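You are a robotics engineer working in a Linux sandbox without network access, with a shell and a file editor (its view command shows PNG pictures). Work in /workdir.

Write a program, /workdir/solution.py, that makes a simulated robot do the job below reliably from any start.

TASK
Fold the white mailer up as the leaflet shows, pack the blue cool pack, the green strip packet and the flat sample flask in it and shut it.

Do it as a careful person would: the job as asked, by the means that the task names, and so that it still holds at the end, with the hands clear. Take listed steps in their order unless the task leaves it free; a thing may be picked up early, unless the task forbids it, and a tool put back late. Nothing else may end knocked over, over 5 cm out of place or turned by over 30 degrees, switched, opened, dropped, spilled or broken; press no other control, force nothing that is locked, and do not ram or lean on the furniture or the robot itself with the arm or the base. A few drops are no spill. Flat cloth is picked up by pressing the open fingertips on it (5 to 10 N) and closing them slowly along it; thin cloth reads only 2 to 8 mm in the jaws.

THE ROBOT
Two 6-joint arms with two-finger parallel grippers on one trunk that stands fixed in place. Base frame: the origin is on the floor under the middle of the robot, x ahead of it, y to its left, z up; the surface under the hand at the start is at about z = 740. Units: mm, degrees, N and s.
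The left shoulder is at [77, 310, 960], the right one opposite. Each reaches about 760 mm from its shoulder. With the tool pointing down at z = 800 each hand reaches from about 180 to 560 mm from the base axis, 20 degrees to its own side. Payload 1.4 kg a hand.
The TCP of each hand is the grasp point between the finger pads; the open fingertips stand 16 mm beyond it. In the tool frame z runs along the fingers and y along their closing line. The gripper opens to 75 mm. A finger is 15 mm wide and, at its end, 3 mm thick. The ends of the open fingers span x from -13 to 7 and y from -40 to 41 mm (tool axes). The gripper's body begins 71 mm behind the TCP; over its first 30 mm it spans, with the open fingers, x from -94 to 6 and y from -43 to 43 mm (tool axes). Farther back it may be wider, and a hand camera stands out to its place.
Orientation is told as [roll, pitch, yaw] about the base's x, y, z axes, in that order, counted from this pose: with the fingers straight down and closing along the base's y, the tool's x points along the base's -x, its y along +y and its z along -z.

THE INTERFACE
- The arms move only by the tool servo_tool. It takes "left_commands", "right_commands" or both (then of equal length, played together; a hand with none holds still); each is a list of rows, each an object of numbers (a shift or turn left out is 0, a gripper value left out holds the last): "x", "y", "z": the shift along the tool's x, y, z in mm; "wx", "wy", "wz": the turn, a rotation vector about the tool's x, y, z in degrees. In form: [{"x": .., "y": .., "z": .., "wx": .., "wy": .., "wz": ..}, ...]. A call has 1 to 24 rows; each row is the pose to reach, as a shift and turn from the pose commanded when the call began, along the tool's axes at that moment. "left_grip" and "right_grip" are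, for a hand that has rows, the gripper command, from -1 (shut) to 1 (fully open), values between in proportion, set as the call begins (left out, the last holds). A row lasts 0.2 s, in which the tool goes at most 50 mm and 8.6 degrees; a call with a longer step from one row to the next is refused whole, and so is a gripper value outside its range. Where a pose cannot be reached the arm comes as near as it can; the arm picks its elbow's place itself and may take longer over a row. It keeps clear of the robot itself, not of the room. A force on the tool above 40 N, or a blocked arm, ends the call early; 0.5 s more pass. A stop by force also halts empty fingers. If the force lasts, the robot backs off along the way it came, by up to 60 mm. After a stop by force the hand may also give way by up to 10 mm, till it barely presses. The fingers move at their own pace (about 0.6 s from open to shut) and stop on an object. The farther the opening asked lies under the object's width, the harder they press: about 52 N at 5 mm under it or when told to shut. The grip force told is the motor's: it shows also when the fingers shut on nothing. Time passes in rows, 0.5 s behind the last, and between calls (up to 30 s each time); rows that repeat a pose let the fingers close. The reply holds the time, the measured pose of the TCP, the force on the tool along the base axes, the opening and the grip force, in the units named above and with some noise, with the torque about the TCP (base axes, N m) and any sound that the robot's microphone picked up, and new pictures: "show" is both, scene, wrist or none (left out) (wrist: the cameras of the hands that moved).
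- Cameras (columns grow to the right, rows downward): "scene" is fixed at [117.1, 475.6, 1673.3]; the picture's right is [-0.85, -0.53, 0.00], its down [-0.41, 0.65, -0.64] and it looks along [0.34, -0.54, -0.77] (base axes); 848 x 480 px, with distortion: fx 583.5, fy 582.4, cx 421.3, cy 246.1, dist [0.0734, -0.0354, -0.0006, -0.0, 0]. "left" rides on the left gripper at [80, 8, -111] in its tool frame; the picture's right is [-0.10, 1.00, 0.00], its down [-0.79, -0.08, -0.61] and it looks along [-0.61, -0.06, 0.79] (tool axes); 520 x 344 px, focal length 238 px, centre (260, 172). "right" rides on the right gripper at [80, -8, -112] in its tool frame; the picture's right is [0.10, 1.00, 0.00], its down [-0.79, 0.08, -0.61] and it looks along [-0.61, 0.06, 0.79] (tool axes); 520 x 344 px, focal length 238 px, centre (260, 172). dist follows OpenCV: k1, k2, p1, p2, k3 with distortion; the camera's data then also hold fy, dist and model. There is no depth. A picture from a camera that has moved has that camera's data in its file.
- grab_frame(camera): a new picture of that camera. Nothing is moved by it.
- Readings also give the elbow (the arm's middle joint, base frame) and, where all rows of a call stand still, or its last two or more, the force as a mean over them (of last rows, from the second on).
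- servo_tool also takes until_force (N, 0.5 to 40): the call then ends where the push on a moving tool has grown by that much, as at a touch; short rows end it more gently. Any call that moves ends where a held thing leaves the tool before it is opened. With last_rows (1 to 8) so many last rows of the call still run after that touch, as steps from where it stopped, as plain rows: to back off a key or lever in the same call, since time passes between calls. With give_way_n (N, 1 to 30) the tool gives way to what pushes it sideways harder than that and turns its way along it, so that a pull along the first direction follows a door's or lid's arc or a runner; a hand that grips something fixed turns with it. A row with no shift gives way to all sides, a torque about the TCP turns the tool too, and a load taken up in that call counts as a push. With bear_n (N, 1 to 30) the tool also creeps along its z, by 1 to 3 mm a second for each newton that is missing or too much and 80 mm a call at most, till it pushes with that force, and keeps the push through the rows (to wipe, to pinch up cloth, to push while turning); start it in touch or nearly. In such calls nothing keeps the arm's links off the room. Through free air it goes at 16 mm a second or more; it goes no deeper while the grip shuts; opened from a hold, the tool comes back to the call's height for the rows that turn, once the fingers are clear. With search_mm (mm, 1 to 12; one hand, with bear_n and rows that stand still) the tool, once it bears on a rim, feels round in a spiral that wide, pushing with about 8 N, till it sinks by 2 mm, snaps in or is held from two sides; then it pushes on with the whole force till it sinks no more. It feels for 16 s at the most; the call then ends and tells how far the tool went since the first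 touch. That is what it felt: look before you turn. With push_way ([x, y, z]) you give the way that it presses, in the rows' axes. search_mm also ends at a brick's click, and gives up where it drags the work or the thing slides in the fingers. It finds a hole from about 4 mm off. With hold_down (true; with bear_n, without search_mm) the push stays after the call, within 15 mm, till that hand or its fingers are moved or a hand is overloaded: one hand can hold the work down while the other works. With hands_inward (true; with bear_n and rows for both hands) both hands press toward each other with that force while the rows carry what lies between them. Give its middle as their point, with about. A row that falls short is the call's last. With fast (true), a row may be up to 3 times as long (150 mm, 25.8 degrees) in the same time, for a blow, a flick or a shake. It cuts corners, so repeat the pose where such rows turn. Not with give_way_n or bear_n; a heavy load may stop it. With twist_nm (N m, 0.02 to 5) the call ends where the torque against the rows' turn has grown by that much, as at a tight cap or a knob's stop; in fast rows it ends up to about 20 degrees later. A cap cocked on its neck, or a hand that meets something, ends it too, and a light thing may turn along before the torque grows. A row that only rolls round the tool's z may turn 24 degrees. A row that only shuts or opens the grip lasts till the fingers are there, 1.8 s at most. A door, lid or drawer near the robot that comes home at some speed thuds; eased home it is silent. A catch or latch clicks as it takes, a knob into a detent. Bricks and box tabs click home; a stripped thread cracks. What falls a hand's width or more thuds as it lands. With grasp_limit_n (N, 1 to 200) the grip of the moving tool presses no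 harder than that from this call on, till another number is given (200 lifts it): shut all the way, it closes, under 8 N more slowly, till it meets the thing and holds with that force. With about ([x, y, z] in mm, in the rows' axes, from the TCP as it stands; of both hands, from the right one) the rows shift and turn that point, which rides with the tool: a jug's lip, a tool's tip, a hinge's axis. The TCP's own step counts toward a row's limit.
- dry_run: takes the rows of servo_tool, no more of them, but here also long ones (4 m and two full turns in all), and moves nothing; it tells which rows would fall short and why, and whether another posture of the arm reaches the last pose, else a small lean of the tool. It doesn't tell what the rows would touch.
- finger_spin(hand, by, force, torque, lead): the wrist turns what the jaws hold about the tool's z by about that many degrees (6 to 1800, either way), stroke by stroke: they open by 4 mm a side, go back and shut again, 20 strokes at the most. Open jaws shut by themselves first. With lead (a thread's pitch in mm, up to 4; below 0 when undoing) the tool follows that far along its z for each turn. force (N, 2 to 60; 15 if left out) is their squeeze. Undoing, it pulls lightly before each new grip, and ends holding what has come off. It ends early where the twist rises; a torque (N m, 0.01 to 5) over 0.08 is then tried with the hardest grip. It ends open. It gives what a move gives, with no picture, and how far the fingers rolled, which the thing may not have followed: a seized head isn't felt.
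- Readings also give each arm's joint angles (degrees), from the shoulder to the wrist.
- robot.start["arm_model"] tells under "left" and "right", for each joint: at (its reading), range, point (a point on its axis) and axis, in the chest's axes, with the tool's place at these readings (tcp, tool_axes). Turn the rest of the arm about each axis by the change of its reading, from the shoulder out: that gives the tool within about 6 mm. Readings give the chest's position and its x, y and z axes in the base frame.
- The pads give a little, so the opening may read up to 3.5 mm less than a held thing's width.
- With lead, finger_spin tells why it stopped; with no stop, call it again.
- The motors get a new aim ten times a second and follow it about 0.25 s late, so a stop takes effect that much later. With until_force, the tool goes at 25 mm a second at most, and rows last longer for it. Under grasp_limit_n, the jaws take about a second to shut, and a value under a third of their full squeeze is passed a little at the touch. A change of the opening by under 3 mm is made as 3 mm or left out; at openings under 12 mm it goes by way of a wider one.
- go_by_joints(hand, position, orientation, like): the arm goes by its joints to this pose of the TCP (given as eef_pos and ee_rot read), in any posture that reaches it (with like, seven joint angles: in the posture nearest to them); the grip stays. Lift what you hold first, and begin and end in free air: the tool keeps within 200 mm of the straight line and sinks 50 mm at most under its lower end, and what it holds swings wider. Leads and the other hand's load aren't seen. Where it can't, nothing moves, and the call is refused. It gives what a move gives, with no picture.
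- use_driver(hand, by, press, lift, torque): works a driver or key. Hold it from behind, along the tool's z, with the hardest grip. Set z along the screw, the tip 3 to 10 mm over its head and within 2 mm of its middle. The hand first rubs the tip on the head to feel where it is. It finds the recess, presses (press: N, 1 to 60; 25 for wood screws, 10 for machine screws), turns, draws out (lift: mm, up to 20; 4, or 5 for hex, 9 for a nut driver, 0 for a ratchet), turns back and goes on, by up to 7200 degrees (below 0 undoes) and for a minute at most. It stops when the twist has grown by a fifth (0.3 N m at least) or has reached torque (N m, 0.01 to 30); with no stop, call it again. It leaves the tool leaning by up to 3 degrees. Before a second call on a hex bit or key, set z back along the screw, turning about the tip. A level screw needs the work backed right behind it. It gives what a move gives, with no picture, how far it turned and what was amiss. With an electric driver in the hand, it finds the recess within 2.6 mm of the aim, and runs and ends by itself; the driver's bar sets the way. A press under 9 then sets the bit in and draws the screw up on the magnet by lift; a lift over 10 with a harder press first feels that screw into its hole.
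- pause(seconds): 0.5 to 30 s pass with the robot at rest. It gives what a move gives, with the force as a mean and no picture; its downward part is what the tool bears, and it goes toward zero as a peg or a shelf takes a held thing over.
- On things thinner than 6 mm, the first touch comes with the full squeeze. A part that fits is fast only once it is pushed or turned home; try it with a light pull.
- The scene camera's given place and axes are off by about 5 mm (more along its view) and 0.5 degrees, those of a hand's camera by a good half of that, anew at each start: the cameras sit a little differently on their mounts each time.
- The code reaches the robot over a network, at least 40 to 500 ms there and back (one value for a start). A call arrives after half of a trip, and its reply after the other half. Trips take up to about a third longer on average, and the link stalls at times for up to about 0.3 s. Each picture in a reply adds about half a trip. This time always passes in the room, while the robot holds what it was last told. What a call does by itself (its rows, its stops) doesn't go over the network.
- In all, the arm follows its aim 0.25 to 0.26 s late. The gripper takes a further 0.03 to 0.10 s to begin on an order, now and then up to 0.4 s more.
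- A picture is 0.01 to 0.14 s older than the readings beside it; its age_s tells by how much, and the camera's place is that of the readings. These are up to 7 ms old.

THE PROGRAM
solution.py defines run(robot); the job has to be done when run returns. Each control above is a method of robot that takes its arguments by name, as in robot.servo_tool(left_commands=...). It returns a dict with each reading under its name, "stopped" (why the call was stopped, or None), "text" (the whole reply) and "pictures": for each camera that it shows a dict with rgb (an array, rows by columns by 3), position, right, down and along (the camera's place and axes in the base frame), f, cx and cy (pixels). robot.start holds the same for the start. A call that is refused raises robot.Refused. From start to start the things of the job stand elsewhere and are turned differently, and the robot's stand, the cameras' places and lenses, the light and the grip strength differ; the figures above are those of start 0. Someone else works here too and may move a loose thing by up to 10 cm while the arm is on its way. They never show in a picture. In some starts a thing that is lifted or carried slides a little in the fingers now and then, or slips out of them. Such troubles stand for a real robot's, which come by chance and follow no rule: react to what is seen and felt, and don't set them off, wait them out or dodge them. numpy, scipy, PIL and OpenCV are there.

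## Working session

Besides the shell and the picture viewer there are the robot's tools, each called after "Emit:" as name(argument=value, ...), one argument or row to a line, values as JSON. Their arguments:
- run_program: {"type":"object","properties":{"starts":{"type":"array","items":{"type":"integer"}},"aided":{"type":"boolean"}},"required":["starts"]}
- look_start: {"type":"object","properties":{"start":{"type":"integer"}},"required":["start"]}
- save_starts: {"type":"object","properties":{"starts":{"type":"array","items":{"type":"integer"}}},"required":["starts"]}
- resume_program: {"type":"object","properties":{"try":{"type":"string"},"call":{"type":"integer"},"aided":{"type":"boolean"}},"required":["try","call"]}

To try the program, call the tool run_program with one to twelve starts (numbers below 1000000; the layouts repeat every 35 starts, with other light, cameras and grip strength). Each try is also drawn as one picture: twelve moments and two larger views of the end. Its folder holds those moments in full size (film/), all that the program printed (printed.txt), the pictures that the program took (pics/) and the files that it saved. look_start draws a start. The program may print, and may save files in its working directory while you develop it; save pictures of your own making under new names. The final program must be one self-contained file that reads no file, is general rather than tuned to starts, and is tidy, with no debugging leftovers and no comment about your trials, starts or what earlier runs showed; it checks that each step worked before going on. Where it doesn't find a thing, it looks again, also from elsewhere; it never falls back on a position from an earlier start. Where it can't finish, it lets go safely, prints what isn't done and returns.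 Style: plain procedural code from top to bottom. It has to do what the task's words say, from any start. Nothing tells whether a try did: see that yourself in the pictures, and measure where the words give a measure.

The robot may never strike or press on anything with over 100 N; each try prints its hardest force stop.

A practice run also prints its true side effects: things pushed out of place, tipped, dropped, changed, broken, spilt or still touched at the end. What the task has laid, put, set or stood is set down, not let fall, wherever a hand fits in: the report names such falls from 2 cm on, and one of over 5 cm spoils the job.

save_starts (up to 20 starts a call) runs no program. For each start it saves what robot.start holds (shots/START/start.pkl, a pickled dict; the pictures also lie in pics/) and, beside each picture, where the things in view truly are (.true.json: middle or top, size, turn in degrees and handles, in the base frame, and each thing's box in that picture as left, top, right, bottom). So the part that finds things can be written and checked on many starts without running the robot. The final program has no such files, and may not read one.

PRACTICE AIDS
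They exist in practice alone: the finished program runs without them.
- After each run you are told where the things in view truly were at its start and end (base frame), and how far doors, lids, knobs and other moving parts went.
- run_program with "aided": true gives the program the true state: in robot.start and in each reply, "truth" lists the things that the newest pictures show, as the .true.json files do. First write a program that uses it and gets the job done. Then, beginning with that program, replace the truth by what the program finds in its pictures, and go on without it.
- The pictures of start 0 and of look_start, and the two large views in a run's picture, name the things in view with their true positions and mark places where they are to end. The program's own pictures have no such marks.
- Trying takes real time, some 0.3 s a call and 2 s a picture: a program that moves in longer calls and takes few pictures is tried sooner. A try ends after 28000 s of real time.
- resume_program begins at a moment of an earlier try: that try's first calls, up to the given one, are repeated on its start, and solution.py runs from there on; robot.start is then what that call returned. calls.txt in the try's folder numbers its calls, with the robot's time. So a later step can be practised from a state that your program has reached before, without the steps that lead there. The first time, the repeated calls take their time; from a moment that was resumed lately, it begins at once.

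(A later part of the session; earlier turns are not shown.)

Emit:
run_program(
  starts=[35,36,37,38,40,42,49,50,55,60,61,62],
  aided=true,
)

```text
start 35: the program ran to its end; ended at 610 s after 412 calls; force stops 1, the hardest at 44 N; side effects: none; picture: runs/059_start35/film.png
truly, at the start (base frame, mm): white mailer middle [420.0, -94.0, 741.0], turned -112.0 degrees; blue cool pack middle [429.0, 237.0, 748.0], turned 178.0 degrees; white mailer inside top [424.0, -95.0, 743.0], turned -112.0 degrees; green strip packet middle [625.0, 145.0, 748.0], turned 70.0 degrees; flat sample flask middle [694.0, -312.0, 750.0], turned -169.0 degrees; white mailer left front ear middle [387.0, 48.0, 741.0], turned to -0.0 degrees (shut 90.0, open 0.0); white mailer left inner wall middle [495.0, 91.0, 741.0], turned to 0.0 degrees (shut 90.0, open 0.0); white mailer left wall top middle [482.0, 59.0, 741.0], turned to 0.0 degrees (shut 90.0, open 0.0); white mailer left outer wall middle [469.0, 27.0, 741.0], turned to -0.0 degrees (shut 90.0, open 0.0); white mailer right front ear middle [298.0, -172.0, 741.0], turned to -0.0 degrees (shut 90.0, open 0.0); white mailer right outer wall middle [371.0, -214.0, 741.0], turned to -0.0 degrees (shut 90.0, open 0.0); white mailer right wall top middle [358.0, -247.0, 741.0], turned to 0.0 degrees (shut 90.0, open 0.0); white mailer front wall middle [341.0, -62.0, 741.0], turned to 0.0 degrees (shut 90.0, open 0.0); white mailer right inner wall middle [346.0, -278.0, 741.0], turned to 0.0 degrees (shut 90.0, open 0.0); white mailer right back ear middle [454.0, -235.0, 741.0], turned to 0.0 degrees (shut 90.0, open 0.0); white mailer left back ear middle [542.0, -15.0, 741.0], turned to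 0.0 degrees (shut 90.0, open 0.0)
truly, at the end (base frame, mm): white mailer middle [410.0, 27.0, 741.0], turned -91.0 degrees; blue cool pack middle [427.0, 416.0, 748.0], turned -180.0 degrees; white mailer inside top [414.0, 27.0, 743.0], turned -91.0 degrees; green strip packet middle [546.0, 418.0, 748.0], turned 0.0 degrees; flat sample flask middle [425.0, -439.0, 750.0], turned -178.0 degrees; white mailer tuck flap middle [451.0, 26.0, 936.0], turned to -0.4 degrees (shut 90.0, open 0.0); white mailer left lid wing middle [462.0, 136.0, 857.0], turned to 0.0 degrees (shut 90.0, open 0.0); white mailer right inner wall middle [409.0, -103.0, 828.0], turned to -8.0 degrees (shut 90.0, open 0.0); white mailer right lid wing middle [464.0, -83.0, 857.0], turned to -13.9 degrees (shut 90.0, open 0.0); white mailer left wall top middle [412.0, 122.0, 805.0], turned to 84.6 degrees (shut 90.0, open 0.0); white mailer right wall top middle [408.0, -109.0, 794.0], turned to 56.2 degrees (shut 90.0, open 0.0); white mailer lid middle [460.0, 26.0, 857.0], turned to 8.4 degrees (shut 90.0, open 0.0); white mailer left inner wall middle [412.0, 118.0, 774.0], turned to 94.7 degrees (shut 90.0, open 0.0); white mailer left outer wall middle [412.0, 126.0, 773.0], turned to 89.6 degrees (shut 90.0, open 0.0); white mailer right front ear middle [379.0, -67.0, 771.0], turned to 90.2 degrees (shut 90.0, open 0.0); white mailer right outer wall middle [409.0, -91.0, 766.0], turned to 51.8 degrees (shut 90.0, open 0.0)
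truly, parts that move: white mailer left front ear turns from 90 (shut) to 0 (open) degrees: -0 at the start, -20.2 to 172 on the way, 89.5 at the end; white mailer left inner wall turns from 90 (shut) to 0 (open) degrees: 0 at the start, 0 to 110 on the way, 94.7 at the end; white mailer left wall top turns from 90 (shut) to 0 (open) degrees: 0 at the start, -0.2 to 97.3 on the way, 84.6 at the end; white mailer left outer wall turns from 90 (shut) to 0 (open) degrees: -0 at the start, -0 to 90.7 on the way, 89.6 at the end; white mailer right front ear turns from 90 (shut) to 0 (open) degrees: -0 at the start, -20.2 to 172 on the way, 90.2 at the end; white mailer right outer wall turns from 90 (shut) to 0 (open) degrees: -0 at the start, -0 to 91.4 on the way, 51.8 at the end; white mailer right wall top turns from 90 (shut) to 0 (open) degrees: 0 at the start, -15.7 to 97.5 on the way, 56.2 at the end; white mailer front wall turns from 90 (shut) to 0 (open) degrees: 0 at the start, 0 to 145.3 on the way, 90.5 at the end
Could not roll the right side wall: the side wall's tabs did not click home
Could not roll the right side wall: the side wall's tabs did not click home
Could not roll the right side wall: stopped in row 4 (right hand): the force on the tool passed its limit at 44 N (the readings are from after the stop); the commanded pose is now the measured one

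start 36: the program ran to its end; ended at 554 s after 417 calls; force stops 0; side effects: none; picture: runs/059_start36/film.png
truly, at the start (base frame, mm): white mailer middle [395.0, 110.0, 741.0], turned -55.0 degrees; blue cool pack middle [709.0, 254.0, 748.0], turned -98.0 degrees; white mailer inside top [399.0, 112.0, 743.0], turned -55.0 degrees; green strip packet middle [406.0, 349.0, 748.0], turned -130.0 degrees; flat sample flask middle [489.0, -204.0, 750.0], turned 113.0 degrees; white mailer left wall top middle [302.0, 246.0, 741.0], turned to 0.0 degrees (shut 90.0, open 0.0); white mailer left outer wall middle [321.0, 217.0, 741.0], turned to -0.0 degrees (shut 90.0, open 0.0); white mailer left inner wall middle [282.0, 274.0, 741.0], turned to 0.0 degrees (shut 90.0, open 0.0); white mailer left back ear middle [397.0, 256.0, 741.0], turned to 0.0 degrees (shut 90.0, open 0.0); white mailer left front ear middle [259.0, 160.0, 741.0], turned to -0.0 degrees (shut 90.0, open 0.0); white mailer right front ear middle [394.0, -35.0, 741.0], turned to -0.0 degrees (shut 90.0, open 0.0); white mailer front wall middle [325.0, 62.0, 741.0], turned to 0.0 degrees (shut 90.0, open 0.0); white mailer left lid wing middle [472.0, 297.0, 741.0], turned to 0.0 degrees (shut 90.0, open 0.0); white mailer back wall middle [466.0, 159.0, 741.0], turned to -0.0 degrees (shut 90.0, open 0.0); white mailer right outer wall middle [469.0, 3.0, 741.0], turned to -0.0 degrees (shut 90.0, open 0.0); white mailer lid middle [535.0, 207.0, 741.0], turned to -0.0 degrees (shut 90.0, open 0.0)
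truly, at the end (base frame, mm): white mailer right wall top middle [399.0, -100.0, 805.0], turned to 83.6 degrees (shut 90.0, open 0.0); white mailer left wall top middle [407.0, 91.0, 805.0], turned to 85.1 degrees (shut 90.0, open 0.0); white mailer right lid wing middle [400.0, -90.0, 779.0], turned to 95.1 degrees (shut 90.0, open 0.0); white mailer left lid wing middle [408.0, 80.0, 779.0], turned to 94.9 degrees (shut 90.0, open 0.0); white mailer right outer wall middle [399.0, -103.0, 773.0], turned to 89.6 degrees (shut 90.0, open 0.0); white mailer left outer wall middle [407.0, 94.0, 773.0], turned to 89.6 degrees (shut 90.0, open 0.0); white mailer right inner wall middle [399.0, -96.0, 774.0], turned to 95.7 degrees (shut 90.0, open 0.0); white mailer left inner wall middle [407.0, 87.0, 774.0], turned to 94.2 degrees (shut 90.0, open 0.0); white mailer lid middle [403.0, -5.0, 802.0], turned to 91.3 degrees (shut 90.0, open 0.0); white mailer front wall middle [348.0, -2.0, 773.0], turned to 89.2 degrees (shut 90.0, open 0.0); white mailer tuck flap middle [352.0, -2.0, 772.0], turned to 88.3 degrees (shut 90.0, open 0.0); white mailer back wall middle [456.0, -7.0, 773.0], turned to 91.2 degrees (shut 90.0, open 0.0)
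truly, parts that move: white mailer left wall top turns from 90 (shut) to 0 (open) degrees: 0 at the start, 0 to 96.4 on the way, 85.1 at the end; white mailer left outer wall turns from 90 (shut) to 0 (open) degrees: -0 at the start, -0.1 to 90.9 on the way, 89.6 at the end; white mailer left inner wall turns from 90 (shut) to 0 (open) degrees: 0 at the start, 0 to 111.9 on the way, 94.2 at the end; white mailer left back ear turns from 90 (shut) to 0 (open) degrees: 0 at the start, -5.7 to 172 on the way, 89.5 at the end; white mailer left front ear turns from 90 (shut) to 0 (open) degrees: -0 at the start, -20.8 to 172 on the way, 89.5 at the end; white mailer right front ear turns from 90 (shut) to 0 (open) degrees: -0 at the start, -20.8 to 172 on the way, 89.5 at the end; white mailer front wall turns from 90 (shut) to 0 (open) degrees: 0 at the start, 0 to 145.5 on the way, 89.2 at the end; white mailer left lid wing turns from 90 (shut) to 0 (open) degrees: 0 at the start, 0 to 172 on the way, 94.9 at the end

start 37: the program ran to its end; ended at 662 s after 509 calls; force stops 1, the hardest at 40 N; side effects: none; picture: runs/059_start37/film.png
truly, at the start (base frame, mm): white mailer middle [455.0, 37.0, 741.0], turned 80.0 degrees; blue cool pack middle [306.0, 298.0, 748.0], turned -115.0 degrees; white mailer inside top [451.0, 37.0, 743.0], turned 80.0 degrees; green strip packet middle [602.0, 346.0, 748.0], turned -111.0 degrees; flat sample flask middle [416.0, -283.0, 750.0], turned -128.0 degrees; white mailer right lid wing middle [309.0, 176.0, 741.0], turned to 0.0 degrees (shut 90.0, open 0.0); white mailer right back ear middle [394.0, 169.0, 741.0], turned to 0.0 degrees (shut 90.0, open 0.0); white mailer left lid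 wing middle [269.0, -41.0, 741.0], turned to 0.0 degrees (shut 90.0, open 0.0); white mailer left back ear middle [351.0, -65.0, 741.0], turned to 0.0 degrees (shut 90.0, open 0.0); white mailer right outer wall middle [479.0, 164.0, 741.0], turned to -0.0 degrees (shut 90.0, open 0.0); white mailer right wall top middle [485.0, 199.0, 741.0], turned to 0.0 degrees (shut 90.0, open 0.0); white mailer lid middle [289.0, 67.0, 741.0], turned to -0.0 degrees (shut 90.0, open 0.0); white mailer right inner wall middle [492.0, 232.0, 741.0], turned to 0.0 degrees (shut 90.0, open 0.0); white mailer back wall middle [371.0, 52.0, 741.0], turned to -0.0 degrees (shut 90.0, open 0.0); white mailer tuck flap middle [210.0, 82.0, 741.0], turned to -0.0 degrees (shut 90.0, open 0.0); white mailer left outer wall middle [432.0, -91.0, 741.0], turned to -0.0 degrees (shut 90.0, open 0.0)
truly, at the end (base frame, mm): white mailer middle [497.0, -13.0, 741.0], turned -91.0 degrees; blue cool pack middle [523.0, -16.0, 751.0], turned 89.0 degrees; white mailer inside top [501.0, -13.0, 743.0], turned -91.0 degrees; green strip packet middle [529.0, -11.0, 768.0], turned 89.0 degrees; flat sample flask middle [528.0, -22.0, 787.0], turned -91.0 degrees; white mailer tuck flap middle [469.0, -12.0, 908.0], turned to 14.5 degrees (shut 90.0, open 0.0); white mailer right lid wing middle [500.0, -99.0, 834.0], turned to 93.8 degrees (shut 90.0, open 0.0); white mailer left lid wing middle [503.0, 73.0, 834.0], turned to 93.3 degrees (shut 90.0, open 0.0); white mailer left wall top middle [499.0, 82.0, 805.0], turned to 84.7 degrees (shut 90.0, open 0.0); white mailer right wall top middle [495.0, -108.0, 805.0], turned to 83.6 degrees (shut 90.0, open 0.0); white mailer lid middle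 [520.0, -14.0, 847.0], turned to 35.5 degrees (shut 90.0, open 0.0); white mailer left outer wall middle [499.0, 85.0, 773.0], turned to 89.6 degrees (shut 90.0, open 0.0); white mailer left inner wall middle [499.0, 78.0, 774.0], turned to 94.6 degrees (shut 90.0, open 0.0); white mailer right outer wall middle [495.0, -112.0, 773.0], turned to 89.6 degrees (shut 90.0, open 0.0); white mailer right inner wall middle [495.0, -104.0, 774.0], turned to 95.7 degrees (shut 90.0, open 0.0); white mailer front wall middle [443.0, -12.0, 773.0], turned to 90.6 degrees (shut 90.0, open 0.0)
truly, parts that move: white mailer right lid wing turns from 90 (shut) to 0 (open) degrees: 0 at the start, -3.2 to 172 on the way, 93.8 at the end; white mailer right back ear turns from 90 (shut) to 0 (open) degrees: 0 at the start, -1.2 to 172 on the way, 89.5 at the end; white mailer left lid wing turns from 90 (shut) to 0 (open) degrees: 0 at the start, 0 to 172 on the way, 93.3 at the end; white mailer left back ear turns from 90 (shut) to 0 (open) degrees: 0 at the start, -2.8 to 172 on the way, 90 at the end; white mailer right outer wall turns from 90 (shut) to 0 (open) degrees: -0 at the start, -0 to 90.4 on the way, 89.6 at the end; white mailer right wall top turns from 90 (shut) to 0 (open) degrees: 0 at the start, -4.6 to 98.2 on the way, 83.6 at the end; white mailer lid turns from 90 (shut) to 0 (open) degrees: -0 at the start, -9.7 to 75.8 on the way, 35.5 at the end; white mailer right inner wall turns from 90 (shut) to 0 (open) degrees: 0 at the start, -5.3 to 110 on the way, 95.7 at the end
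Could not raise the front wall: stopped in row 9 (left hand): the force on the tool passed its limit at 40 N (the readings are from after the stop); the commanded pose is now the measured one
Could not roll the right side wall: the side strip does not stand up
Could not tuck the flap in: the flap did not go in
Could not tuck the flap in: the jaws missed the card
Could not tuck the flap in: the flap does not stay bent

start 38: the program ran to its end; ended at 466 s after 349 calls; force stops 0; side effects: none; picture: runs/059_start38/film.png
truly, at the start (base frame, mm): white mailer middle [294.0, 7.0, 741.0], turned -129.0 degrees; blue cool pack middle [237.0, 263.0, 748.0], turned 132.0 degrees; white mailer inside top [297.0, 4.0, 743.0], turned -129.0 degrees; green strip packet middle [366.0, 312.0, 748.0], turned 23.0 degrees; flat sample flask middle [329.0, -313.0, 750.0], turned -64.0 degrees; white mailer right outer wall middle [212.0, -94.0, 741.0], turned to -0.0 degrees (shut 90.0, open 0.0); white mailer right back ear middle [284.0, -138.0, 741.0], turned to 0.0 degrees (shut 90.0, open 0.0); white mailer back wall middle [360.0, -47.0, 741.0], turned to -0.0 degrees (shut 90.0, open 0.0); white mailer right wall top middle [190.0, -121.0, 741.0], turned to 0.0 degrees (shut 90.0, open 0.0); white mailer right front ear middle [153.0, -32.0, 741.0], turned to -0.0 degrees (shut 90.0, open 0.0); white mailer front wall middle [227.0, 61.0, 741.0], turned to 0.0 degrees (shut 90.0, open 0.0); white mailer left front ear middle [303.0, 152.0, 741.0], turned to -0.0 degrees (shut 90.0, open 0.0); white mailer left inner wall middle [419.0, 161.0, 741.0], turned to 0.0 degrees (shut 90.0, open 0.0); white mailer right inner wall middle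 [168.0, -148.0, 741.0], turned to 0.0 degrees (shut 90.0, open 0.0); white mailer left wall top middle [398.0, 135.0, 741.0], turned to 0.0 degrees (shut 90.0, open 0.0); white mailer right lid wing middle [356.0, -186.0, 741.0], turned to 0.0 degrees (shut 90.0, open 0.0)
truly, at the end (base frame, mm): white mailer middle [386.0, 7.0, 741.0], turned -87.0 degrees; blue cool pack middle [444.0, 415.0, 748.0], turned -178.0 degrees; white mailer inside top [390.0, 7.0, 743.0], turned -87.0 degrees; green strip packet middle [319.0, 412.0, 748.0], turned 2.0 degrees; flat sample flask middle [440.0, -408.0, 750.0], turned -1.0 degrees; white mailer right lid wing middle [451.0, -100.0, 856.0], turned to 0.1 degrees (shut 90.0, open 0.0); white mailer left lid wing middle [441.0, 120.0, 856.0], turned to 0.0 degrees (shut 90.0, open 0.0); white mailer tuck flap middle [442.0, 10.0, 936.0], turned to -1.1 degrees (shut 90.0, open 0.0); white mailer left inner wall middle [379.0, 160.0, 789.0], turned to 64.5 degrees (shut 90.0, open 0.0); white mailer lid middle [446.0, 10.0, 856.0], turned to 12.2 degrees (shut 90.0, open 0.0); white mailer right front ear middle [358.0, -89.0, 773.0], turned to 88.8 degrees (shut 90.0, open 0.0); white mailer left front ear middle [350.0, 103.0, 773.0], turned to 84.8 degrees (shut 90.0, open 0.0); white mailer right back ear middle [425.0, -82.0, 775.0], turned to 99.6 degrees (shut 90.0, open 0.0); white mailer left back ear middle [417.0, 109.0, 775.0], turned to 75.8 degrees (shut 90.0, open 0.0); white mailer left wall top middle [379.0, 169.0, 758.0], turned to 35.1 degrees (shut 90.0, open 0.0); white mailer right wall top middle [393.0, -157.0, 742.0], turned to 0.5 degrees (shut 90.0, open 0.0)
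truly, parts that move: white mailer right outer wall turns from 90 (shut) to 0 (open) degrees: -0 at the start, -0 to 0.9 on the way, 0.6 at the end; white mailer right back ear turns from 90 (shut) to 0 (open) degrees: 0 at the start, -1.2 to 172 on the way, 99.6 at the end; white mailer back wall turns from 90 (shut) to 0 (open) degrees: -0 at the start, -0.2 to 136.9 on the way, 81.2 at the end; white mailer right wall top turns from 90 (shut) to 0 (open) degrees: 0 at the start, -0.2 to 0.6 on the way, 0.5 at the end; white mailer right front ear turns from 90 (shut) to 0 (open) degrees: -0 at the start, -21.4 to 172 on the way, 88.8 at the end; white mailer front wall turns from 90 (shut) to 0 (open) degrees: 0 at the start, 0 to 145.7 on the way, 87.2 at the end; white mailer left front ear turns from 90 (shut) to 0 (open) degrees: -0 at the start, -21.4 to 172 on the way, 84.8 at the end; white mailer left inner wall turns from 90 (shut) to 0 (open) degrees: 0 at the start, 0 to 120.2 on the way, 64.5 at the end
Could not roll the left side wall: the side wall's tabs did not click home
Could not roll the left side wall: the side wall's tabs did not click home
Could not roll the left side wall: the side wall's tabs did not click home

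start 40: the program ran to its end; ended at 574 s after 449 calls; force stops 0; side effects: none; picture: runs/059_start40/film.png
truly, at the start (base frame, mm): white mailer middle [320.0, -156.0, 741.0], turned -80.0 degrees; blue cool pack middle [537.0, 252.0, 748.0], turned 121.0 degrees; white mailer inside top [324.0, -155.0, 743.0], turned -80.0 degrees; green strip packet middle [326.0, 151.0, 748.0], turned -141.0 degrees; flat sample flask middle [329.0, -542.0, 750.0], turned -136.0 degrees; white mailer left inner wall middle [286.0, 40.0, 741.0], turned to 0.0 degrees (shut 90.0, open 0.0); white mailer left wall top middle [292.0, 7.0, 741.0], turned to 0.0 degrees (shut 90.0, open 0.0); white mailer right outer wall middle [342.0, -284.0, 741.0], turned to -0.0 degrees (shut 90.0, open 0.0); white mailer left outer wall middle [298.0, -28.0, 741.0], turned to -0.0 degrees (shut 90.0, open 0.0); white mailer right front ear middle [257.0, -287.0, 741.0], turned to -0.0 degrees (shut 90.0, open 0.0); white mailer right wall top middle [348.0, -318.0, 741.0], turned to 0.0 degrees (shut 90.0, open 0.0); white mailer left front ear middle [217.0, -53.0, 741.0], turned to -0.0 degrees (shut 90.0, open 0.0); white mailer front wall middle [236.0, -170.0, 741.0], turned to 0.0 degrees (shut 90.0, open 0.0); white mailer right inner wall middle [354.0, -352.0, 741.0], turned to 0.0 degrees (shut 90.0, open 0.0); white mailer right back ear middle [423.0, -259.0, 741.0], turned to 0.0 degrees (shut 90.0, open 0.0); white mailer left back ear middle [383.0, -25.0, 741.0], turned to 0.0 degrees (shut 90.0, open 0.0)
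truly, at the end (base frame, mm): white mailer middle [360.0, -136.0, 741.0], turned -102.0 degrees; blue cool pack middle [364.0, -137.0, 751.0], turned 76.0 degrees; white mailer inside top [364.0, -137.0, 743.0], turned -102.0 degrees; green strip packet middle [369.0, -132.0, 768.0], turned 75.0 degrees; flat sample flask middle [367.0, -146.0, 787.0], turned -105.0 degrees; white mailer tuck flap middle [351.0, -134.0, 898.0], turned to 79.8 degrees (shut 90.0, open 0.0); white mailer lid middle [395.0, -144.0, 854.0], turned to 20.4 degrees (shut 90.0, open 0.0); white mailer left lid wing middle [393.0, -55.0, 846.0], turned to 91.8 degrees (shut 90.0, open 0.0); white mailer right lid wing middle [356.0, -223.0, 846.0], turned to 93.3 degrees (shut 90.0, open 0.0); white mailer left wall top middle [381.0, -43.0, 805.0], turned to 84.6 degrees (shut 90.0, open 0.0); white mailer right wall top middle [340.0, -229.0, 805.0], turned to 85.2 degrees (shut 90.0, open 0.0); white mailer back wall middle [413.0, -148.0, 773.0], turned to 89.9 degrees (shut 90.0, open 0.0); white mailer front wall middle [307.0, -125.0, 773.0], turned to 89.5 degrees (shut 90.0, open 0.0); white mailer left inner wall middle [380.0, -47.0, 774.0], turned to 94.7 degrees (shut 90.0, open 0.0); white mailer left outer wall middle [381.0, -40.0, 773.0], turned to 89.6 degrees (shut 90.0, open 0.0); white mailer right inner wall middle [341.0, -226.0, 774.0], turned to 94.1 degrees (shut 90.0, open 0.0)
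truly, parts that move: white mailer left inner wall turns from 90 (shut) to 0 (open) degrees: 0 at the start, 0 to 110.7 on the way, 94.7 at the end; white mailer left wall top turns from 90 (shut) to 0 (open) degrees: 0 at the start, -0.2 to 97.3 on the way, 84.6 at the end; white mailer right outer wall turns from 90 (shut) to 0 (open) degrees: -0 at the start, -0 to 90.4 on the way, 89.6 at the end; white mailer left outer wall turns from 90 (shut) to 0 (open) degrees: -0 at the start, -0.1 to 90.6 on the way, 89.6 at the end; white mailer right front ear turns from 90 (shut) to 0 (open) degrees: -0 at the start, -20.3 to 172 on the way, 89.5 at the end; white mailer right wall top turns from 90 (shut) to 0 (open) degrees: 0 at the start, 0 to 98.2 on the way, 85.2 at the end; white mailer left front ear turns from 90 (shut) to 0 (open) degrees: -0 at the start, -20.3 to 172 on the way, 89.5 at the end; white mailer front wall turns from 90 (shut) to 0 (open) degrees: 0 at the start, 0 to 145.3 on the way, 89.5 at the end
Could not tuck the flap in: the flap did not go in
Could not tuck the flap in: the jaws missed the card
Could not tuck the flap in: the jaws missed the card

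start 42: the program ran to its end; ended at 855 s after 470 calls; force stops 0; side effects: none; picture: runs/059_start42/film.png
truly, at the start (base frame, mm): white mailer middle [515.0, -50.0, 741.0], turned 97.0 degrees; blue cool pack middle [448.0, 238.0, 748.0], turned 82.0 degrees; white mailer inside top [511.0, -51.0, 743.0], turned 97.0 degrees; green strip packet middle [761.0, 259.0, 748.0], turned -21.0 degrees; flat sample flask middle [605.0, -370.0, 750.0], turned -60.0 degrees; white mailer tuck flap middle [268.0, -82.0, 741.0], turned to -0.0 degrees (shut 90.0, open 0.0); white mailer lid middle [347.0, -72.0, 741.0], turned to -0.0 degrees (shut 90.0, open 0.0); white mailer left lid wing middle [361.0, -181.0, 741.0], turned to 0.0 degrees (shut 90.0, open 0.0); white mailer back wall middle [430.0, -61.0, 741.0], turned to -0.0 degrees (shut 90.0, open 0.0); white mailer left back ear middle [447.0, -179.0, 741.0], turned to 0.0 degrees (shut 90.0, open 0.0); white mailer right lid wing middle [333.0, 38.0, 741.0], turned to 0.0 degrees (shut 90.0, open 0.0); white mailer right back ear middle [417.0, 57.0, 741.0], turned to 0.0 degrees (shut 90.0, open 0.0); white mailer left outer wall middle [532.0, -179.0, 741.0], turned to -0.0 degrees (shut 90.0, open 0.0); white mailer left wall top middle [536.0, -214.0, 741.0], turned to 0.0 degrees (shut 90.0, open 0.0); white mailer left inner wall middle [541.0, -248.0, 741.0], turned to 0.0 degrees (shut 90.0, open 0.0); white mailer right inner wall middle [490.0, 147.0, 741.0], turned to 0.0 degrees (shut 90.0, open 0.0)
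truly, at the end (base frame, mm): white mailer middle [346.0, -153.0, 741.0], turned -103.0 degrees; blue cool pack middle [352.0, -154.0, 751.0], turned -100.0 degrees; white mailer inside top [350.0, -154.0, 743.0], turned -103.0 degrees; green strip packet middle [348.0, -136.0, 768.0], turned -104.0 degrees; flat sample flask middle [355.0, -122.0, 787.0], turned 76.0 degrees; white mailer tuck flap middle [372.0, -159.0, 916.0], turned to 75.7 degrees (shut 90.0, open 0.0); white mailer lid middle [399.0, -165.0, 857.0], turned to 0.5 degrees (shut 90.0, open 0.0); white mailer left lid wing middle [396.0, -77.0, 857.0], turned to 94.6 degrees (shut 90.0, open 0.0); white mailer right lid wing middle [357.0, -243.0, 857.0], turned to 94.4 degrees (shut 90.0, open 0.0); white mailer left wall top middle [368.0, -60.0, 805.0], turned to 81.4 degrees (shut 90.0, open 0.0); white mailer right wall top middle [325.0, -246.0, 805.0], turned to 85.0 degrees (shut 90.0, open 0.0); white mailer back wall middle [399.0, -165.0, 773.0], turned to 89.8 degrees (shut 90.0, open 0.0); white mailer front wall middle [293.0, -141.0, 773.0], turned to 89.5 degrees (shut 90.0, open 0.0); white mailer left inner wall middle [367.0, -64.0, 775.0], turned to 97.8 degrees (shut 90.0, open 0.0); white mailer left outer wall middle [369.0, -57.0, 773.0], turned to 89.6 degrees (shut 90.0, open 0.0); white mailer left front ear middle [338.0, -54.0, 772.0], turned to 89.5 degrees (shut 90.0, open 0.0)
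truly, parts that move: white mailer tuck flap turns from 90 (shut) to 0 (open) degrees: -0 at the start, -1.2 to 126 on the way, 75.7 at the end; white mailer lid turns from 90 (shut) to 0 (open) degrees: -0 at the start, -10 to 48.8 on the way, 0.5 at the end; white mailer left lid wing turns from 90 (shut) to 0 (open) degrees: 0 at the start, -1 to 172 on the way, 94.6 at the end; white mailer back wall turns from 90 (shut) to 0 (open) degrees: -0 at the start, -0.2 to 138.8 on the way, 89.8 at the end; white mailer left back ear turns from 90 (shut) to 0 (open) degrees: 0 at the start, -6.2 to 172 on the way, 89.5 at the end; white mailer right lid wing turns from 90 (shut) to 0 (open) degrees: 0 at the start, -1.2 to 172 on the way, 94.4 at the end; white mailer right back ear turns from 90 (shut) to 0 (open) degrees: 0 at the start, -1 to 172 on the way, 89.5 at the end; white mailer left outer wall turns from 90 (shut) to 0 (open) degrees: -0 at the start, -0 to 90.7 on the way, 89.6 at the end
Could not tuck the flap in: the flap did not go in
Could not tuck the flap in: the jaws missed the card
Could not tuck the flap in: the jaws missed the card

start 49: the program ran to its end; ended at 438 s after 329 calls; force stops 0; side effects: kit box on the floor; picture: runs/059_start49/film.png
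truly, at the start (base frame, mm): white mailer middle [438.0, 51.0, 741.0], turned -99.0 degrees; blue cool pack middle [451.0, 452.0, 748.0], turned 69.0 degrees; white mailer inside top [442.0, 51.0, 743.0], turned -99.0 degrees; green strip packet middle [591.0, 350.0, 748.0], turned 177.0 degrees; flat sample flask middle [603.0, -181.0, 750.0], turned -144.0 degrees; white mailer right front ear middle [335.0, -52.0, 741.0], turned to -0.0 degrees (shut 90.0, open 0.0); white mailer front wall middle [354.0, 65.0, 741.0], turned to 0.0 degrees (shut 90.0, open 0.0); white mailer right outer wall middle [417.0, -77.0, 741.0], turned to -0.0 degrees (shut 90.0, open 0.0); white mailer right wall top middle [411.0, -111.0, 741.0], turned to 0.0 degrees (shut 90.0, open 0.0); white mailer right inner wall middle [405.0, -145.0, 741.0], turned to 0.0 degrees (shut 90.0, open 0.0); white mailer right back ear middle [501.0, -79.0, 741.0], turned to 0.0 degrees (shut 90.0, open 0.0); white mailer left front ear middle [375.0, 182.0, 741.0], turned to -0.0 degrees (shut 90.0, open 0.0); white mailer back wall middle [522.0, 37.0, 741.0], turned to -0.0 degrees (shut 90.0, open 0.0); white mailer left outer wall middle [459.0, 180.0, 741.0], turned to -0.0 degrees (shut 90.0, open 0.0); white mailer right lid wing middle [587.0, -85.0, 741.0], turned to 0.0 degrees (shut 90.0, open 0.0); white mailer left wall top middle [465.0, 214.0, 741.0], turned to 0.0 degrees (shut 90.0, open 0.0)
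truly, at the end (base frame, mm): white mailer middle [353.0, 104.0, 2.0], turned -96.0 degrees; blue cool pack middle [403.0, 414.0, 748.0], turned 2.0 degrees; green strip packet middle [517.0, 421.0, 748.0], turned -177.0 degrees; flat sample flask middle [414.0, -400.0, 750.0], turned -179.0 degrees
truly, parts that move: white mailer right front ear turns from 90 (shut) to 0 (open) degrees: -0 at the start, -22.1 to 172 on the way, 89.1 at the end; white mailer front wall turns from 90 (shut) to 0 (open) degrees: 0 at the start, 0 to 146 on the way, 84.4 at the end; white mailer right outer wall turns from 90 (shut) to 0 (open) degrees: -0 at the start, -0 to 25 on the way, 25 at the end; white mailer right wall top turns from 90 (shut) to 0 (open) degrees: 0 at the start, -0.2 to 0.3 on the way, 0.3 at the end; white mailer right inner wall turns from 90 (shut) to 0 (open) degrees: 0 at the start, 0 to 0.2 on the way, 0.1 at the end; white mailer right back ear turns from 90 (shut) to 0 (open) degrees: 0 at the start, -1.1 to 159.3 on the way, 91 at the end; white mailer left front ear turns from 90 (shut) to 0 (open) degrees: -0 at the start, -22.1 to 172 on the way, 89.5 at the end; white mailer back wall turns from 90 (shut) to 0 (open) degrees: -0 at the start, -41.4 to 137.3 on the way, -15.9 at the end
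Could not lay the flask aside: stopped in row 11 (right hand): the held thing left the tool; the commanded pose is now the measured one
Could not roll the left side wall: the side wall's tabs did not click home
Could not roll the left side wall: the side wall's tabs did not click home
Could not roll the left side wall: the mailer was not seen

start 50: the program ran to its end; ended at 571 s after 359 calls; force stops 0; side effects: none; picture: runs/059_start50/film.png
truly, at the start (base frame, mm): white mailer middle [356.0, 65.0, 741.0], turned -171.0 degrees; blue cool pack middle [279.0, 321.0, 748.0], turned -135.0 degrees; white mailer inside top [356.0, 62.0, 743.0], turned -171.0 degrees; green strip packet middle [458.0, 334.0, 748.0], turned 86.0 degrees; flat sample flask middle [443.0, -327.0, 750.0], turned -47.0 degrees; white mailer front wall middle [342.0, 150.0, 741.0], turned to 0.0 degrees (shut 90.0, open 0.0); white mailer right back ear middle [252.0, -37.0, 741.0], turned to 0.0 degrees (shut 90.0, open 0.0); white mailer left front ear middle [459.0, 167.0, 741.0], turned to -0.0 degrees (shut 90.0, open 0.0); white mailer right front ear middle [225.0, 130.0, 741.0], turned to -0.0 degrees (shut 90.0, open 0.0); white mailer right lid wing middle [274.0, -120.0, 741.0], turned to 0.0 degrees (shut 90.0, open 0.0); white mailer right outer wall middle [227.0, 45.0, 741.0], turned to -0.0 degrees (shut 90.0, open 0.0); white mailer back wall middle [369.0, -19.0, 741.0], turned to -0.0 degrees (shut 90.0, open 0.0); white mailer right wall top middle [193.0, 39.0, 741.0], turned to -0.0 degrees (shut 90.0, open 0.0); white mailer lid middle [383.0, -102.0, 741.0], turned to -0.0 degrees (shut 90.0, open 0.0); white mailer right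 inner wall middle [159.0, 34.0, 741.0], turned to -0.0 degrees (shut 90.0, open 0.0); white mailer left outer wall middle [484.0, 86.0, 741.0], turned to -0.0 degrees (shut 90.0, open 0.0)
truly, at the end (base frame, mm): white mailer middle [325.0, 13.0, 796.0], turned -81.0 degrees; blue cool pack middle [350.0, 407.0, 748.0], turned 180.0 degrees; white mailer inside top [326.0, 14.0, 792.0], turned -81.0 degrees; green strip packet middle [476.0, 408.0, 748.0], turned 0.0 degrees; flat sample flask middle [426.0, -407.0, 750.0], turned -2.0 degrees; white mailer left front ear middle [339.0, 112.0, 827.0], turned to 89.5 degrees (shut 90.0, open 0.0); white mailer right front ear middle [370.0, -75.0, 827.0], turned to 90.1 degrees (shut 90.0, open 0.0); white mailer front wall middle [355.0, 18.0, 851.0], turned to 88.1 degrees (shut 90.0, open 0.0); white mailer left outer wall middle [340.0, 116.0, 796.0], turned to 89.6 degrees (shut 90.0, open 0.0); white mailer right outer wall middle [368.0, -99.0, 796.0], turned to 51.1 degrees (shut 90.0, open 0.0); white mailer right wall top middle [399.0, -116.0, 796.0], turned to -1.3 degrees (shut 90.0, open 0.0); white mailer right inner wall middle [426.0, -137.0, 796.0], turned to -6.7 degrees (shut 90.0, open 0.0); white mailer left lid wing middle [409.0, 139.0, 775.0], turned to -12.1 degrees (shut 90.0, open 0.0); white mailer tuck flap middle [481.0, 39.0, 834.0], turned to 0.1 degrees (shut 90.0, open 0.0); white mailer lid middle [424.0, 30.0, 778.0], turned to 44.3 degrees (shut 90.0, open 0.0); white mailer right lid wing middle [450.0, -74.0, 770.0], turned to -29.7 degrees (shut 90.0, open 0.0)
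truly, parts that move: white mailer front wall turns from 90 (shut) to 0 (open) degrees: 0 at the start, 0 to 146 on the way, 88.1 at the end; white mailer right back ear turns from 90 (shut) to 0 (open) degrees: 0 at the start, -1.1 to 172 on the way, 100.6 at the end; white mailer left front ear turns from 90 (shut) to 0 (open) degrees: -0 at the start, -22.3 to 172 on the way, 89.5 at the end; white mailer right front ear turns from 90 (shut) to 0 (open) degrees: -0 at the start, -22.3 to 172 on the way, 90.1 at the end; white mailer right lid wing turns from 90 (shut) to 0 (open) degrees: 0 at the start, -65.6 to 0.3 on the way, -29.7 at the end; white mailer right outer wall turns from 90 (shut) to 0 (open) degrees: -0 at the start, -0 to 90.7 on the way, 51.1 at the end; white mailer back wall turns from 90 (shut) to 0 (open) degrees: -0 at the start, -0.2 to 137.2 on the way, 89.6 at the end; white mailer right wall top turns from 90 (shut) to 0 (open) degrees: -0 at the start, -12.8 to 8.6 on the way, -1.3 at the end
Could not roll the right side wall: the side wall's tabs did not click home
Could not roll the right side wall: the jaws missed the card
Could not roll the right side wall: the jaws missed the card

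start 55: the program ran to its end; ended at 142 s after 104 calls; force stops 0; side effects: none; picture: runs/059_start55/film.png
truly, at the start (base frame, mm): white mailer middle [500.0, -54.0, 741.0], turned 174.0 degrees; blue cool pack middle [402.0, 226.0, 748.0], turned 175.0 degrees; white mailer inside top [500.0, -58.0, 743.0], turned 174.0 degrees; green strip packet middle [549.0, 171.0, 748.0], turned -155.0 degrees; flat sample flask middle [662.0, -361.0, 750.0], turned -101.0 degrees; white mailer right lid wing middle [373.0, -211.0, 741.0], turned to 0.0 degrees (shut 90.0, open 0.0); white mailer right back ear middle [373.0, -125.0, 741.0], turned to 0.0 degrees (shut 90.0, open 0.0); white mailer right inner wall middle [302.0, -33.0, 741.0], turned to -0.0 degrees (shut 90.0, open 0.0); white mailer right wall top middle [336.0, -37.0, 741.0], turned to -0.0 degrees (shut 90.0, open 0.0); white mailer right outer wall middle [371.0, -40.0, 741.0], turned to -0.0 degrees (shut 90.0, open 0.0); white mailer lid middle [483.0, -222.0, 741.0], turned to -0.0 degrees (shut 90.0, open 0.0); white mailer back wall middle [491.0, -139.0, 741.0], turned to -0.0 degrees (shut 90.0, open 0.0); white mailer tuck flap middle [475.0, -302.0, 741.0], turned to -0.0 degrees (shut 90.0, open 0.0); white mailer right front ear middle [391.0, 42.0, 741.0], turned to -0.0 degrees (shut 90.0, open 0.0); white mailer front wall middle [509.0, 31.0, 741.0], turned to 0.0 degrees (shut 90.0, open 0.0); white mailer left lid wing middle [592.0, -234.0, 741.0], turned to 0.0 degrees (shut 90.0, open 0.0)
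truly, at the end (base frame, mm): white mailer middle [500.0, -54.0, 741.0], turned 174.0 degrees; blue cool pack middle [422.0, 409.0, 748.0], turned -178.0 degrees; white mailer inside top [500.0, -58.0, 743.0], turned 174.0 degrees; green strip packet middle [538.0, 412.0, 748.0], turned -178.0 degrees; flat sample flask middle [427.0, -410.0, 750.0], turned 180.0 degrees; white mailer right back ear middle [373.0, -125.0, 741.0], turned to 0.0 degrees (shut 90.0, open 0.0); white mailer back wall middle [491.0, -139.0, 741.0], turned to -0.0 degrees (shut 90.0, open 0.0); white mailer right lid wing middle [373.0, -211.0, 741.0], turned to 0.0 degrees (shut 90.0, open 0.0); white mailer lid middle [483.0, -222.0, 741.0], turned to -0.0 degrees (shut 90.0, open 0.0); white mailer right outer wall middle [371.0, -40.0, 741.0], turned to -0.0 degrees (shut 90.0, open 0.0); white mailer right front ear middle [391.0, 42.0, 741.0], turned to -0.0 degrees (shut 90.0, open 0.0); white mailer right wall top middle [336.0, -37.0, 741.0], turned to -0.0 degrees (shut 90.0, open 0.0); white mailer front wall middle [509.0, 31.0, 741.0], turned to 0.0 degrees (shut 90.0, open 0.0); white mailer right inner wall middle [302.0, -33.0, 741.0], turned to -0.0 degrees (shut 90.0, open 0.0); white mailer tuck flap middle [475.0, -302.0, 741.0], turned to -0.0 degrees (shut 90.0, open 0.0); white mailer left back ear middle [610.0, -150.0, 741.0], turned to 0.0 degrees (shut 90.0, open 0.0)
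truly, parts that move: white mailer right lid wing turns from 90 (shut) to 0 (open) degrees: 0 at the start, 0 to 0 on the way, 0 at the end; white mailer right back ear turns from 90 (shut) to 0 (open) degrees: 0 at the start, 0 to 0 on the way, 0 at the end; white mailer right inner wall turns from 90 (shut) to 0 (open) degrees: -0 at the start, -0 to -0 on the way, -0 at the end; white mailer right wall top turns from 90 (shut) to 0 (open) degrees: -0 at the start, -0 to -0 on the way, -0 at the end; white mailer right outer wall turns from 90 (shut) to 0 (open) degrees: -0 at the start, -0 to -0 on the way, -0 at the end; white mailer lid turns from 90 (shut) to 0 (open) degrees: -0 at the start, -0 to -0 on the way, -0 at the end; white mailer back wall turns from 90 (shut) to 0 (open) degrees: -0 at the start, -0 to -0 on the way, -0 at the end; white mailer tuck flap turns from 90 (shut) to 0 (open) degrees: -0 at the start, -0 to -0 on the way, -0 at the end
Could not slide the blank into place: the mailer lies out of reach
Could not slide the blank into place: the mailer lies out of reach
Could not slide the blank into place: the mailer lies out of reach

start 60: the program ran to its end; ended at 83 s after 78 calls; force stops 0; side effects: none; picture: runs/059_start60/film.png
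truly, at the start (base frame, mm): white mailer middle [423.0, -61.0, 741.0], turned 6.0 degrees; blue cool pack middle [232.0, 287.0, 748.0], turned -71.0 degrees; white mailer inside top [423.0, -57.0, 743.0], turned 6.0 degrees; green strip packet middle [375.0, 379.0, 748.0], turned -163.0 degrees; flat sample flask middle [476.0, -264.0, 750.0], turned 25.0 degrees; white mailer tuck flap middle [398.0, 188.0, 741.0], turned to -0.0 degrees (shut 90.0, open 0.0); white mailer lid middle [406.0, 108.0, 741.0], turned to -0.0 degrees (shut 90.0, open 0.0); white mailer left lid wing middle [296.0, 97.0, 741.0], turned to 0.0 degrees (shut 90.0, open 0.0); white mailer left wall top middle [259.0, -78.0, 741.0], turned to 0.0 degrees (shut 90.0, open 0.0); white mailer left outer wall middle [294.0, -74.0, 741.0], turned to -0.0 degrees (shut 90.0, open 0.0); white mailer left inner wall middle [225.0, -81.0, 741.0], turned to 0.0 degrees (shut 90.0, open 0.0); white mailer left back ear middle [296.0, 11.0, 741.0], turned to 0.0 degrees (shut 90.0, open 0.0); white mailer back wall middle [414.0, 24.0, 741.0], turned to -0.0 degrees (shut 90.0, open 0.0); white mailer right lid wing middle [516.0, 119.0, 741.0], turned to 0.0 degrees (shut 90.0, open 0.0); white mailer left front ear middle [313.0, -157.0, 741.0], turned to -0.0 degrees (shut 90.0, open 0.0); white mailer right back ear middle [533.0, 35.0, 741.0], turned to 0.0 degrees (shut 90.0, open 0.0)
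truly, at the end (base frame, mm): white mailer middle [423.0, -61.0, 741.0], turned 6.0 degrees; blue cool pack middle [224.0, 249.0, 748.0], turned -72.0 degrees; white mailer inside top [423.0, -57.0, 743.0], turned 6.0 degrees; green strip packet middle [375.0, 379.0, 748.0], turned -163.0 degrees; flat sample flask middle [476.0, -264.0, 750.0], turned 25.0 degrees; white mailer front wall middle [432.0, -146.0, 741.0], turned to 0.0 degrees (shut 90.0, open 0.0); white mailer lid middle [406.0, 108.0, 741.0], turned to -0.0 degrees (shut 90.0, open 0.0); white mailer tuck flap middle [398.0, 188.0, 741.0], turned to -0.0 degrees (shut 90.0, open 0.0); white mailer left front ear middle [313.0, -157.0, 741.0], turned to -0.0 degrees (shut 90.0, open 0.0); white mailer left lid wing middle [296.0, 97.0, 741.0], turned to 0.0 degrees (shut 90.0, open 0.0); white mailer left outer wall middle [294.0, -74.0, 741.0], turned to -0.0 degrees (shut 90.0, open 0.0); white mailer back wall middle [414.0, 24.0, 741.0], turned to -0.0 degrees (shut 90.0, open 0.0); white mailer right lid wing middle [516.0, 119.0, 741.0], turned to 0.0 degrees (shut 90.0, open 0.0); white mailer left wall top middle [259.0, -78.0, 741.0], turned to 0.0 degrees (shut 90.0, open 0.0); white mailer right front ear middle [550.0, -133.0, 741.0], turned to -0.0 degrees (shut 90.0, open 0.0); white mailer left back ear middle [296.0, 11.0, 741.0], turned to 0.0 degrees (shut 90.0, open 0.0)
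truly, parts that move: white mailer tuck flap turns from 90 (shut) to 0 (open) degrees: -0 at the start, -0 to -0 on the way, -0 at the end; white mailer lid turns from 90 (shut) to 0 (open) degrees: -0 at the start, -0 to -0 on the way, -0 at the end; white mailer left lid wing turns from 90 (shut) to 0 (open) degrees: 0 at the start, 0 to 0 on the way, 0 at the end; white mailer left wall top turns from 90 (shut) to 0 (open) degrees: 0 at the start, 0 to 0 on the way, 0 at the end; white mailer left outer wall turns from 90 (shut) to 0 (open) degrees: -0 at the start, -0 to -0 on the way, -0 at the end; white mailer left inner wall turns from 90 (shut) to 0 (open) degrees: 0 at the start, 0 to 0 on the way, 0 at the end; white mailer left back ear turns from 90 (shut) to 0 (open) degrees: 0 at the start, 0 to 0 on the way, 0 at the end; white mailer back wall turns from 90 (shut) to 0 (open) degrees: -0 at the start, -0 to -0 on the way, -0 at the end
Could not lay the cool pack aside: out of reach
Could not lay the cool pack aside: out of reach
Could not lay the cool pack aside: out of reach

start 61: the program ran to its end; ended at 686 s after 446 calls; force stops 0; side effects: none; picture: runs/059_start61/film.png
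truly, at the start (base frame, mm): white mailer middle [311.0, -5.0, 741.0], turned 144.0 degrees; blue cool pack middle [285.0, 477.0, 748.0], turned 79.0 degrees; white mailer inside top [309.0, -8.0, 743.0], turned 144.0 degrees; green strip packet middle [481.0, 416.0, 748.0], turned -172.0 degrees; flat sample flask middle [396.0, -304.0, 750.0], turned -10.0 degrees; white mailer back wall middle [261.0, -74.0, 741.0], turned to -0.0 degrees (shut 90.0, open 0.0); white mailer lid middle [212.0, -142.0, 741.0], turned to -0.0 degrees (shut 90.0, open 0.0); white mailer right back ear middle [166.0, -3.0, 741.0], turned to 0.0 degrees (shut 90.0, open 0.0); white mailer right front ear middle [265.0, 133.0, 741.0], turned to -0.0 degrees (shut 90.0, open 0.0); white mailer left back ear middle [358.0, -143.0, 741.0], turned to 0.0 degrees (shut 90.0, open 0.0); white mailer right outer wall middle [206.0, 71.0, 741.0], turned to -0.0 degrees (shut 90.0, open 0.0); white mailer right lid wing middle [122.0, -77.0, 741.0], turned to 0.0 degrees (shut 90.0, open 0.0); white mailer front wall middle [362.0, 64.0, 741.0], turned to 0.0 degrees (shut 90.0, open 0.0); white mailer left outer wall middle [416.0, -82.0, 741.0], turned to -0.0 degrees (shut 90.0, open 0.0); white mailer left lid wing middle [301.0, -207.0, 741.0], turned to 0.0 degrees (shut 90.0, open 0.0); white mailer right wall top middle [178.0, 92.0, 741.0], turned to -0.0 degrees (shut 90.0, open 0.0)
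truly, at the end (base frame, mm): white mailer middle [429.0, 21.0, 741.0], turned -89.0 degrees; blue cool pack middle [433.0, 17.0, 751.0], turned -88.0 degrees; green strip packet middle [435.0, 22.0, 768.0], turned 92.0 degrees; flat sample flask middle [441.0, 29.0, 787.0], turned 93.0 degrees; white mailer tuck flap middle [419.0, 21.0, 899.0], turned to 76.5 degrees (shut 90.0, open 0.0); white mailer left lid wing middle [443.0, 107.0, 846.0], turned to 91.4 degrees (shut 90.0, open 0.0); white mailer right lid wing middle [445.0, -64.0, 846.0], turned to 94.8 degrees (shut 90.0, open 0.0); white mailer left wall top middle [428.0, 116.0, 805.0], turned to 83.4 degrees (shut 90.0, open 0.0); white mailer right wall top middle [430.0, -74.0, 805.0], turned to 85.1 degrees (shut 90.0, open 0.0); white mailer lid middle [465.0, 21.0, 854.0], turned to 21.0 degrees (shut 90.0, open 0.0); white mailer right outer wall middle [430.0, -78.0, 773.0], turned to 89.6 degrees (shut 90.0, open 0.0); white mailer left inner wall middle [428.0, 112.0, 774.0], turned to 96.0 degrees (shut 90.0, open 0.0); white mailer left outer wall middle [428.0, 119.0, 773.0], turned to 89.6 degrees (shut 90.0, open 0.0); white mailer right inner wall middle [430.0, -71.0, 774.0], turned to 94.3 degrees (shut 90.0, open 0.0); white mailer front wall middle [375.0, 20.0, 773.0], turned to 89.5 degrees (shut 90.0, open 0.0); white mailer back wall middle [483.0, 22.0, 773.0], turned to 89.3 degrees (shut 90.0, open 0.0)
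truly, parts that move: white mailer back wall turns from 90 (shut) to 0 (open) degrees: -0 at the start, -0.3 to 139.8 on the way, 89.3 at the end; white mailer lid turns from 90 (shut) to 0 (open) degrees: -0 at the start, -7.3 to 49.3 on the way, 21 at the end; white mailer right back ear turns from 90 (shut) to 0 (open) degrees: 0 at the start, -1.2 to 172 on the way, 89.5 at the end; white mailer right front ear turns from 90 (shut) to 0 (open) degrees: -0 at the start, -22.3 to 172 on the way, 89.5 at the end; white mailer left back ear turns from 90 (shut) to 0 (open) degrees: 0 at the start, -7.6 to 169.1 on the way, 89.5 at the end; white mailer right outer wall turns from 90 (shut) to 0 (open) degrees: -0 at the start, -0 to 90.4 on the way, 89.6 at the end; white mailer right lid wing turns from 90 (shut) to 0 (open) degrees: 0 at the start, 0 to 172 on the way, 94.8 at the end; white mailer front wall turns from 90 (shut) to 0 (open) degrees: 0 at the start, 0 to 146 on the way, 89.5 at the end
Could not tuck the flap in: row 1 steps farther than a row can; nothing moved
Could not tuck the flap in: row 1 steps farther than a row can; nothing moved
Could not tuck the flap in: the jaws missed the card

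start 62: the program ran to its end; ended at 438 s after 314 calls; force stops 0; side effects: none; picture: runs/059_start62/film.png
truly, at the start (base frame, mm): white mailer middle [361.0, 37.0, 741.0], turned -91.0 degrees; blue cool pack middle [421.0, 439.0, 748.0], turned 39.0 degrees; white mailer inside top [365.0, 37.0, 743.0], turned -91.0 degrees; green strip packet middle [592.0, 240.0, 748.0], turned -155.0 degrees; flat sample flask middle [461.0, -242.0, 750.0], turned 96.0 degrees; white mailer right front ear middle [275.0, -80.0, 741.0], turned to -0.0 degrees (shut 90.0, open 0.0); white mailer front wall middle [276.0, 38.0, 741.0], turned to 0.0 degrees (shut 90.0, open 0.0); white mailer right outer wall middle [359.0, -93.0, 741.0], turned to -0.0 degrees (shut 90.0, open 0.0); white mailer right wall top middle [359.0, -128.0, 741.0], turned to 0.0 degrees (shut 90.0, open 0.0); white mailer right inner wall middle [358.0, -162.0, 741.0], turned to 0.0 degrees (shut 90.0, open 0.0); white mailer left inner wall middle [364.0, 236.0, 741.0], turned to 0.0 degrees (shut 90.0, open 0.0); white mailer left wall top middle [363.0, 202.0, 741.0], turned to 0.0 degrees (shut 90.0, open 0.0); white mailer left outer wall middle [363.0, 167.0, 741.0], turned to -0.0 degrees (shut 90.0, open 0.0); white mailer left front ear middle [278.0, 157.0, 741.0], turned to -0.0 degrees (shut 90.0, open 0.0); white mailer right back ear middle [443.0, -83.0, 741.0], turned to 0.0 degrees (shut 90.0, open 0.0); white mailer back wall middle [447.0, 36.0, 741.0], turned to -0.0 degrees (shut 90.0, open 0.0)
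truly, at the end (base frame, mm): white mailer middle [326.0, 97.0, 783.0], turned -117.0 degrees; blue cool pack middle [440.0, 395.0, 748.0], turned -3.0 degrees; white mailer inside top [329.0, 96.0, 781.0], turned -117.0 degrees; green strip packet middle [551.0, 396.0, 748.0], turned 177.0 degrees; flat sample flask middle [400.0, -419.0, 750.0], turned 176.0 degrees; white mailer front wall middle [313.0, 104.0, 849.0], turned to 78.1 degrees (shut 90.0, open 0.0); white mailer left front ear middle [372.0, 182.0, 833.0], turned to 85.3 degrees (shut 90.0, open 0.0); white mailer left inner wall middle [434.0, 187.0, 829.0], turned to 70.0 degrees (shut 90.0, open 0.0); white mailer left wall top middle [423.0, 212.0, 812.0], turned to 15.6 degrees (shut 90.0, open 0.0); white mailer left outer wall middle [395.0, 198.0, 796.0], turned to 43.0 degrees (shut 90.0, open 0.0); white mailer right front ear middle [286.0, 10.0, 833.0], turned to 88.9 degrees (shut 90.0, open 0.0); white mailer right inner wall middle [260.0, -87.0, 802.0], turned to 1.0 degrees (shut 90.0, open 0.0); white mailer left back ear middle [416.0, 163.0, 775.0], turned to 79.7 degrees (shut 90.0, open 0.0); white mailer right wall top middle [267.0, -54.0, 795.0], turned to 0.8 degrees (shut 90.0, open 0.0); white mailer back wall middle [382.0, 69.0, 754.0], turned to 76.4 degrees (shut 90.0, open 0.0); white mailer right outer wall middle [275.0, -21.0, 789.0], turned to 17.3 degrees (shut 90.0, open 0.0)
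truly, parts that move: white mailer right front ear turns from 90 (shut) to 0 (open) degrees: -0 at the start, -19.6 to 172 on the way, 88.9 at the end; white mailer front wall turns from 90 (shut) to 0 (open) degrees: 0 at the start, 0 to 145 on the way, 78.1 at the end; white mailer right outer wall turns from 90 (shut) to 0 (open) degrees: -0 at the start, -0 to 17.3 on the way, 17.3 at the end; white mailer right wall top turns from 90 (shut) to 0 (open) degrees: 0 at the start, -0.1 to 0.8 on the way, 0.8 at the end; white mailer right inner wall turns from 90 (shut) to 0 (open) degrees: 0 at the start, 0 to 1 on the way, 1 at the end; white mailer left inner wall turns from 90 (shut) to 0 (open) degrees: 0 at the start, 0 to 122.2 on the way, 70 at the end; white mailer left wall top turns from 90 (shut) to 0 (open) degrees: 0 at the start, -7.9 to 76 on the way, 15.6 at the end; white mailer left outer wall turns from 90 (shut) to 0 (open) degrees: -0 at the start, -0 to 91.4 on the way, 43 at the end
Could not roll the left side wall: the side wall's tabs did not click home
Could not roll the left side wall: the side wall's tabs did not click home
Could not roll the left side wall: the mailer was not seen
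```

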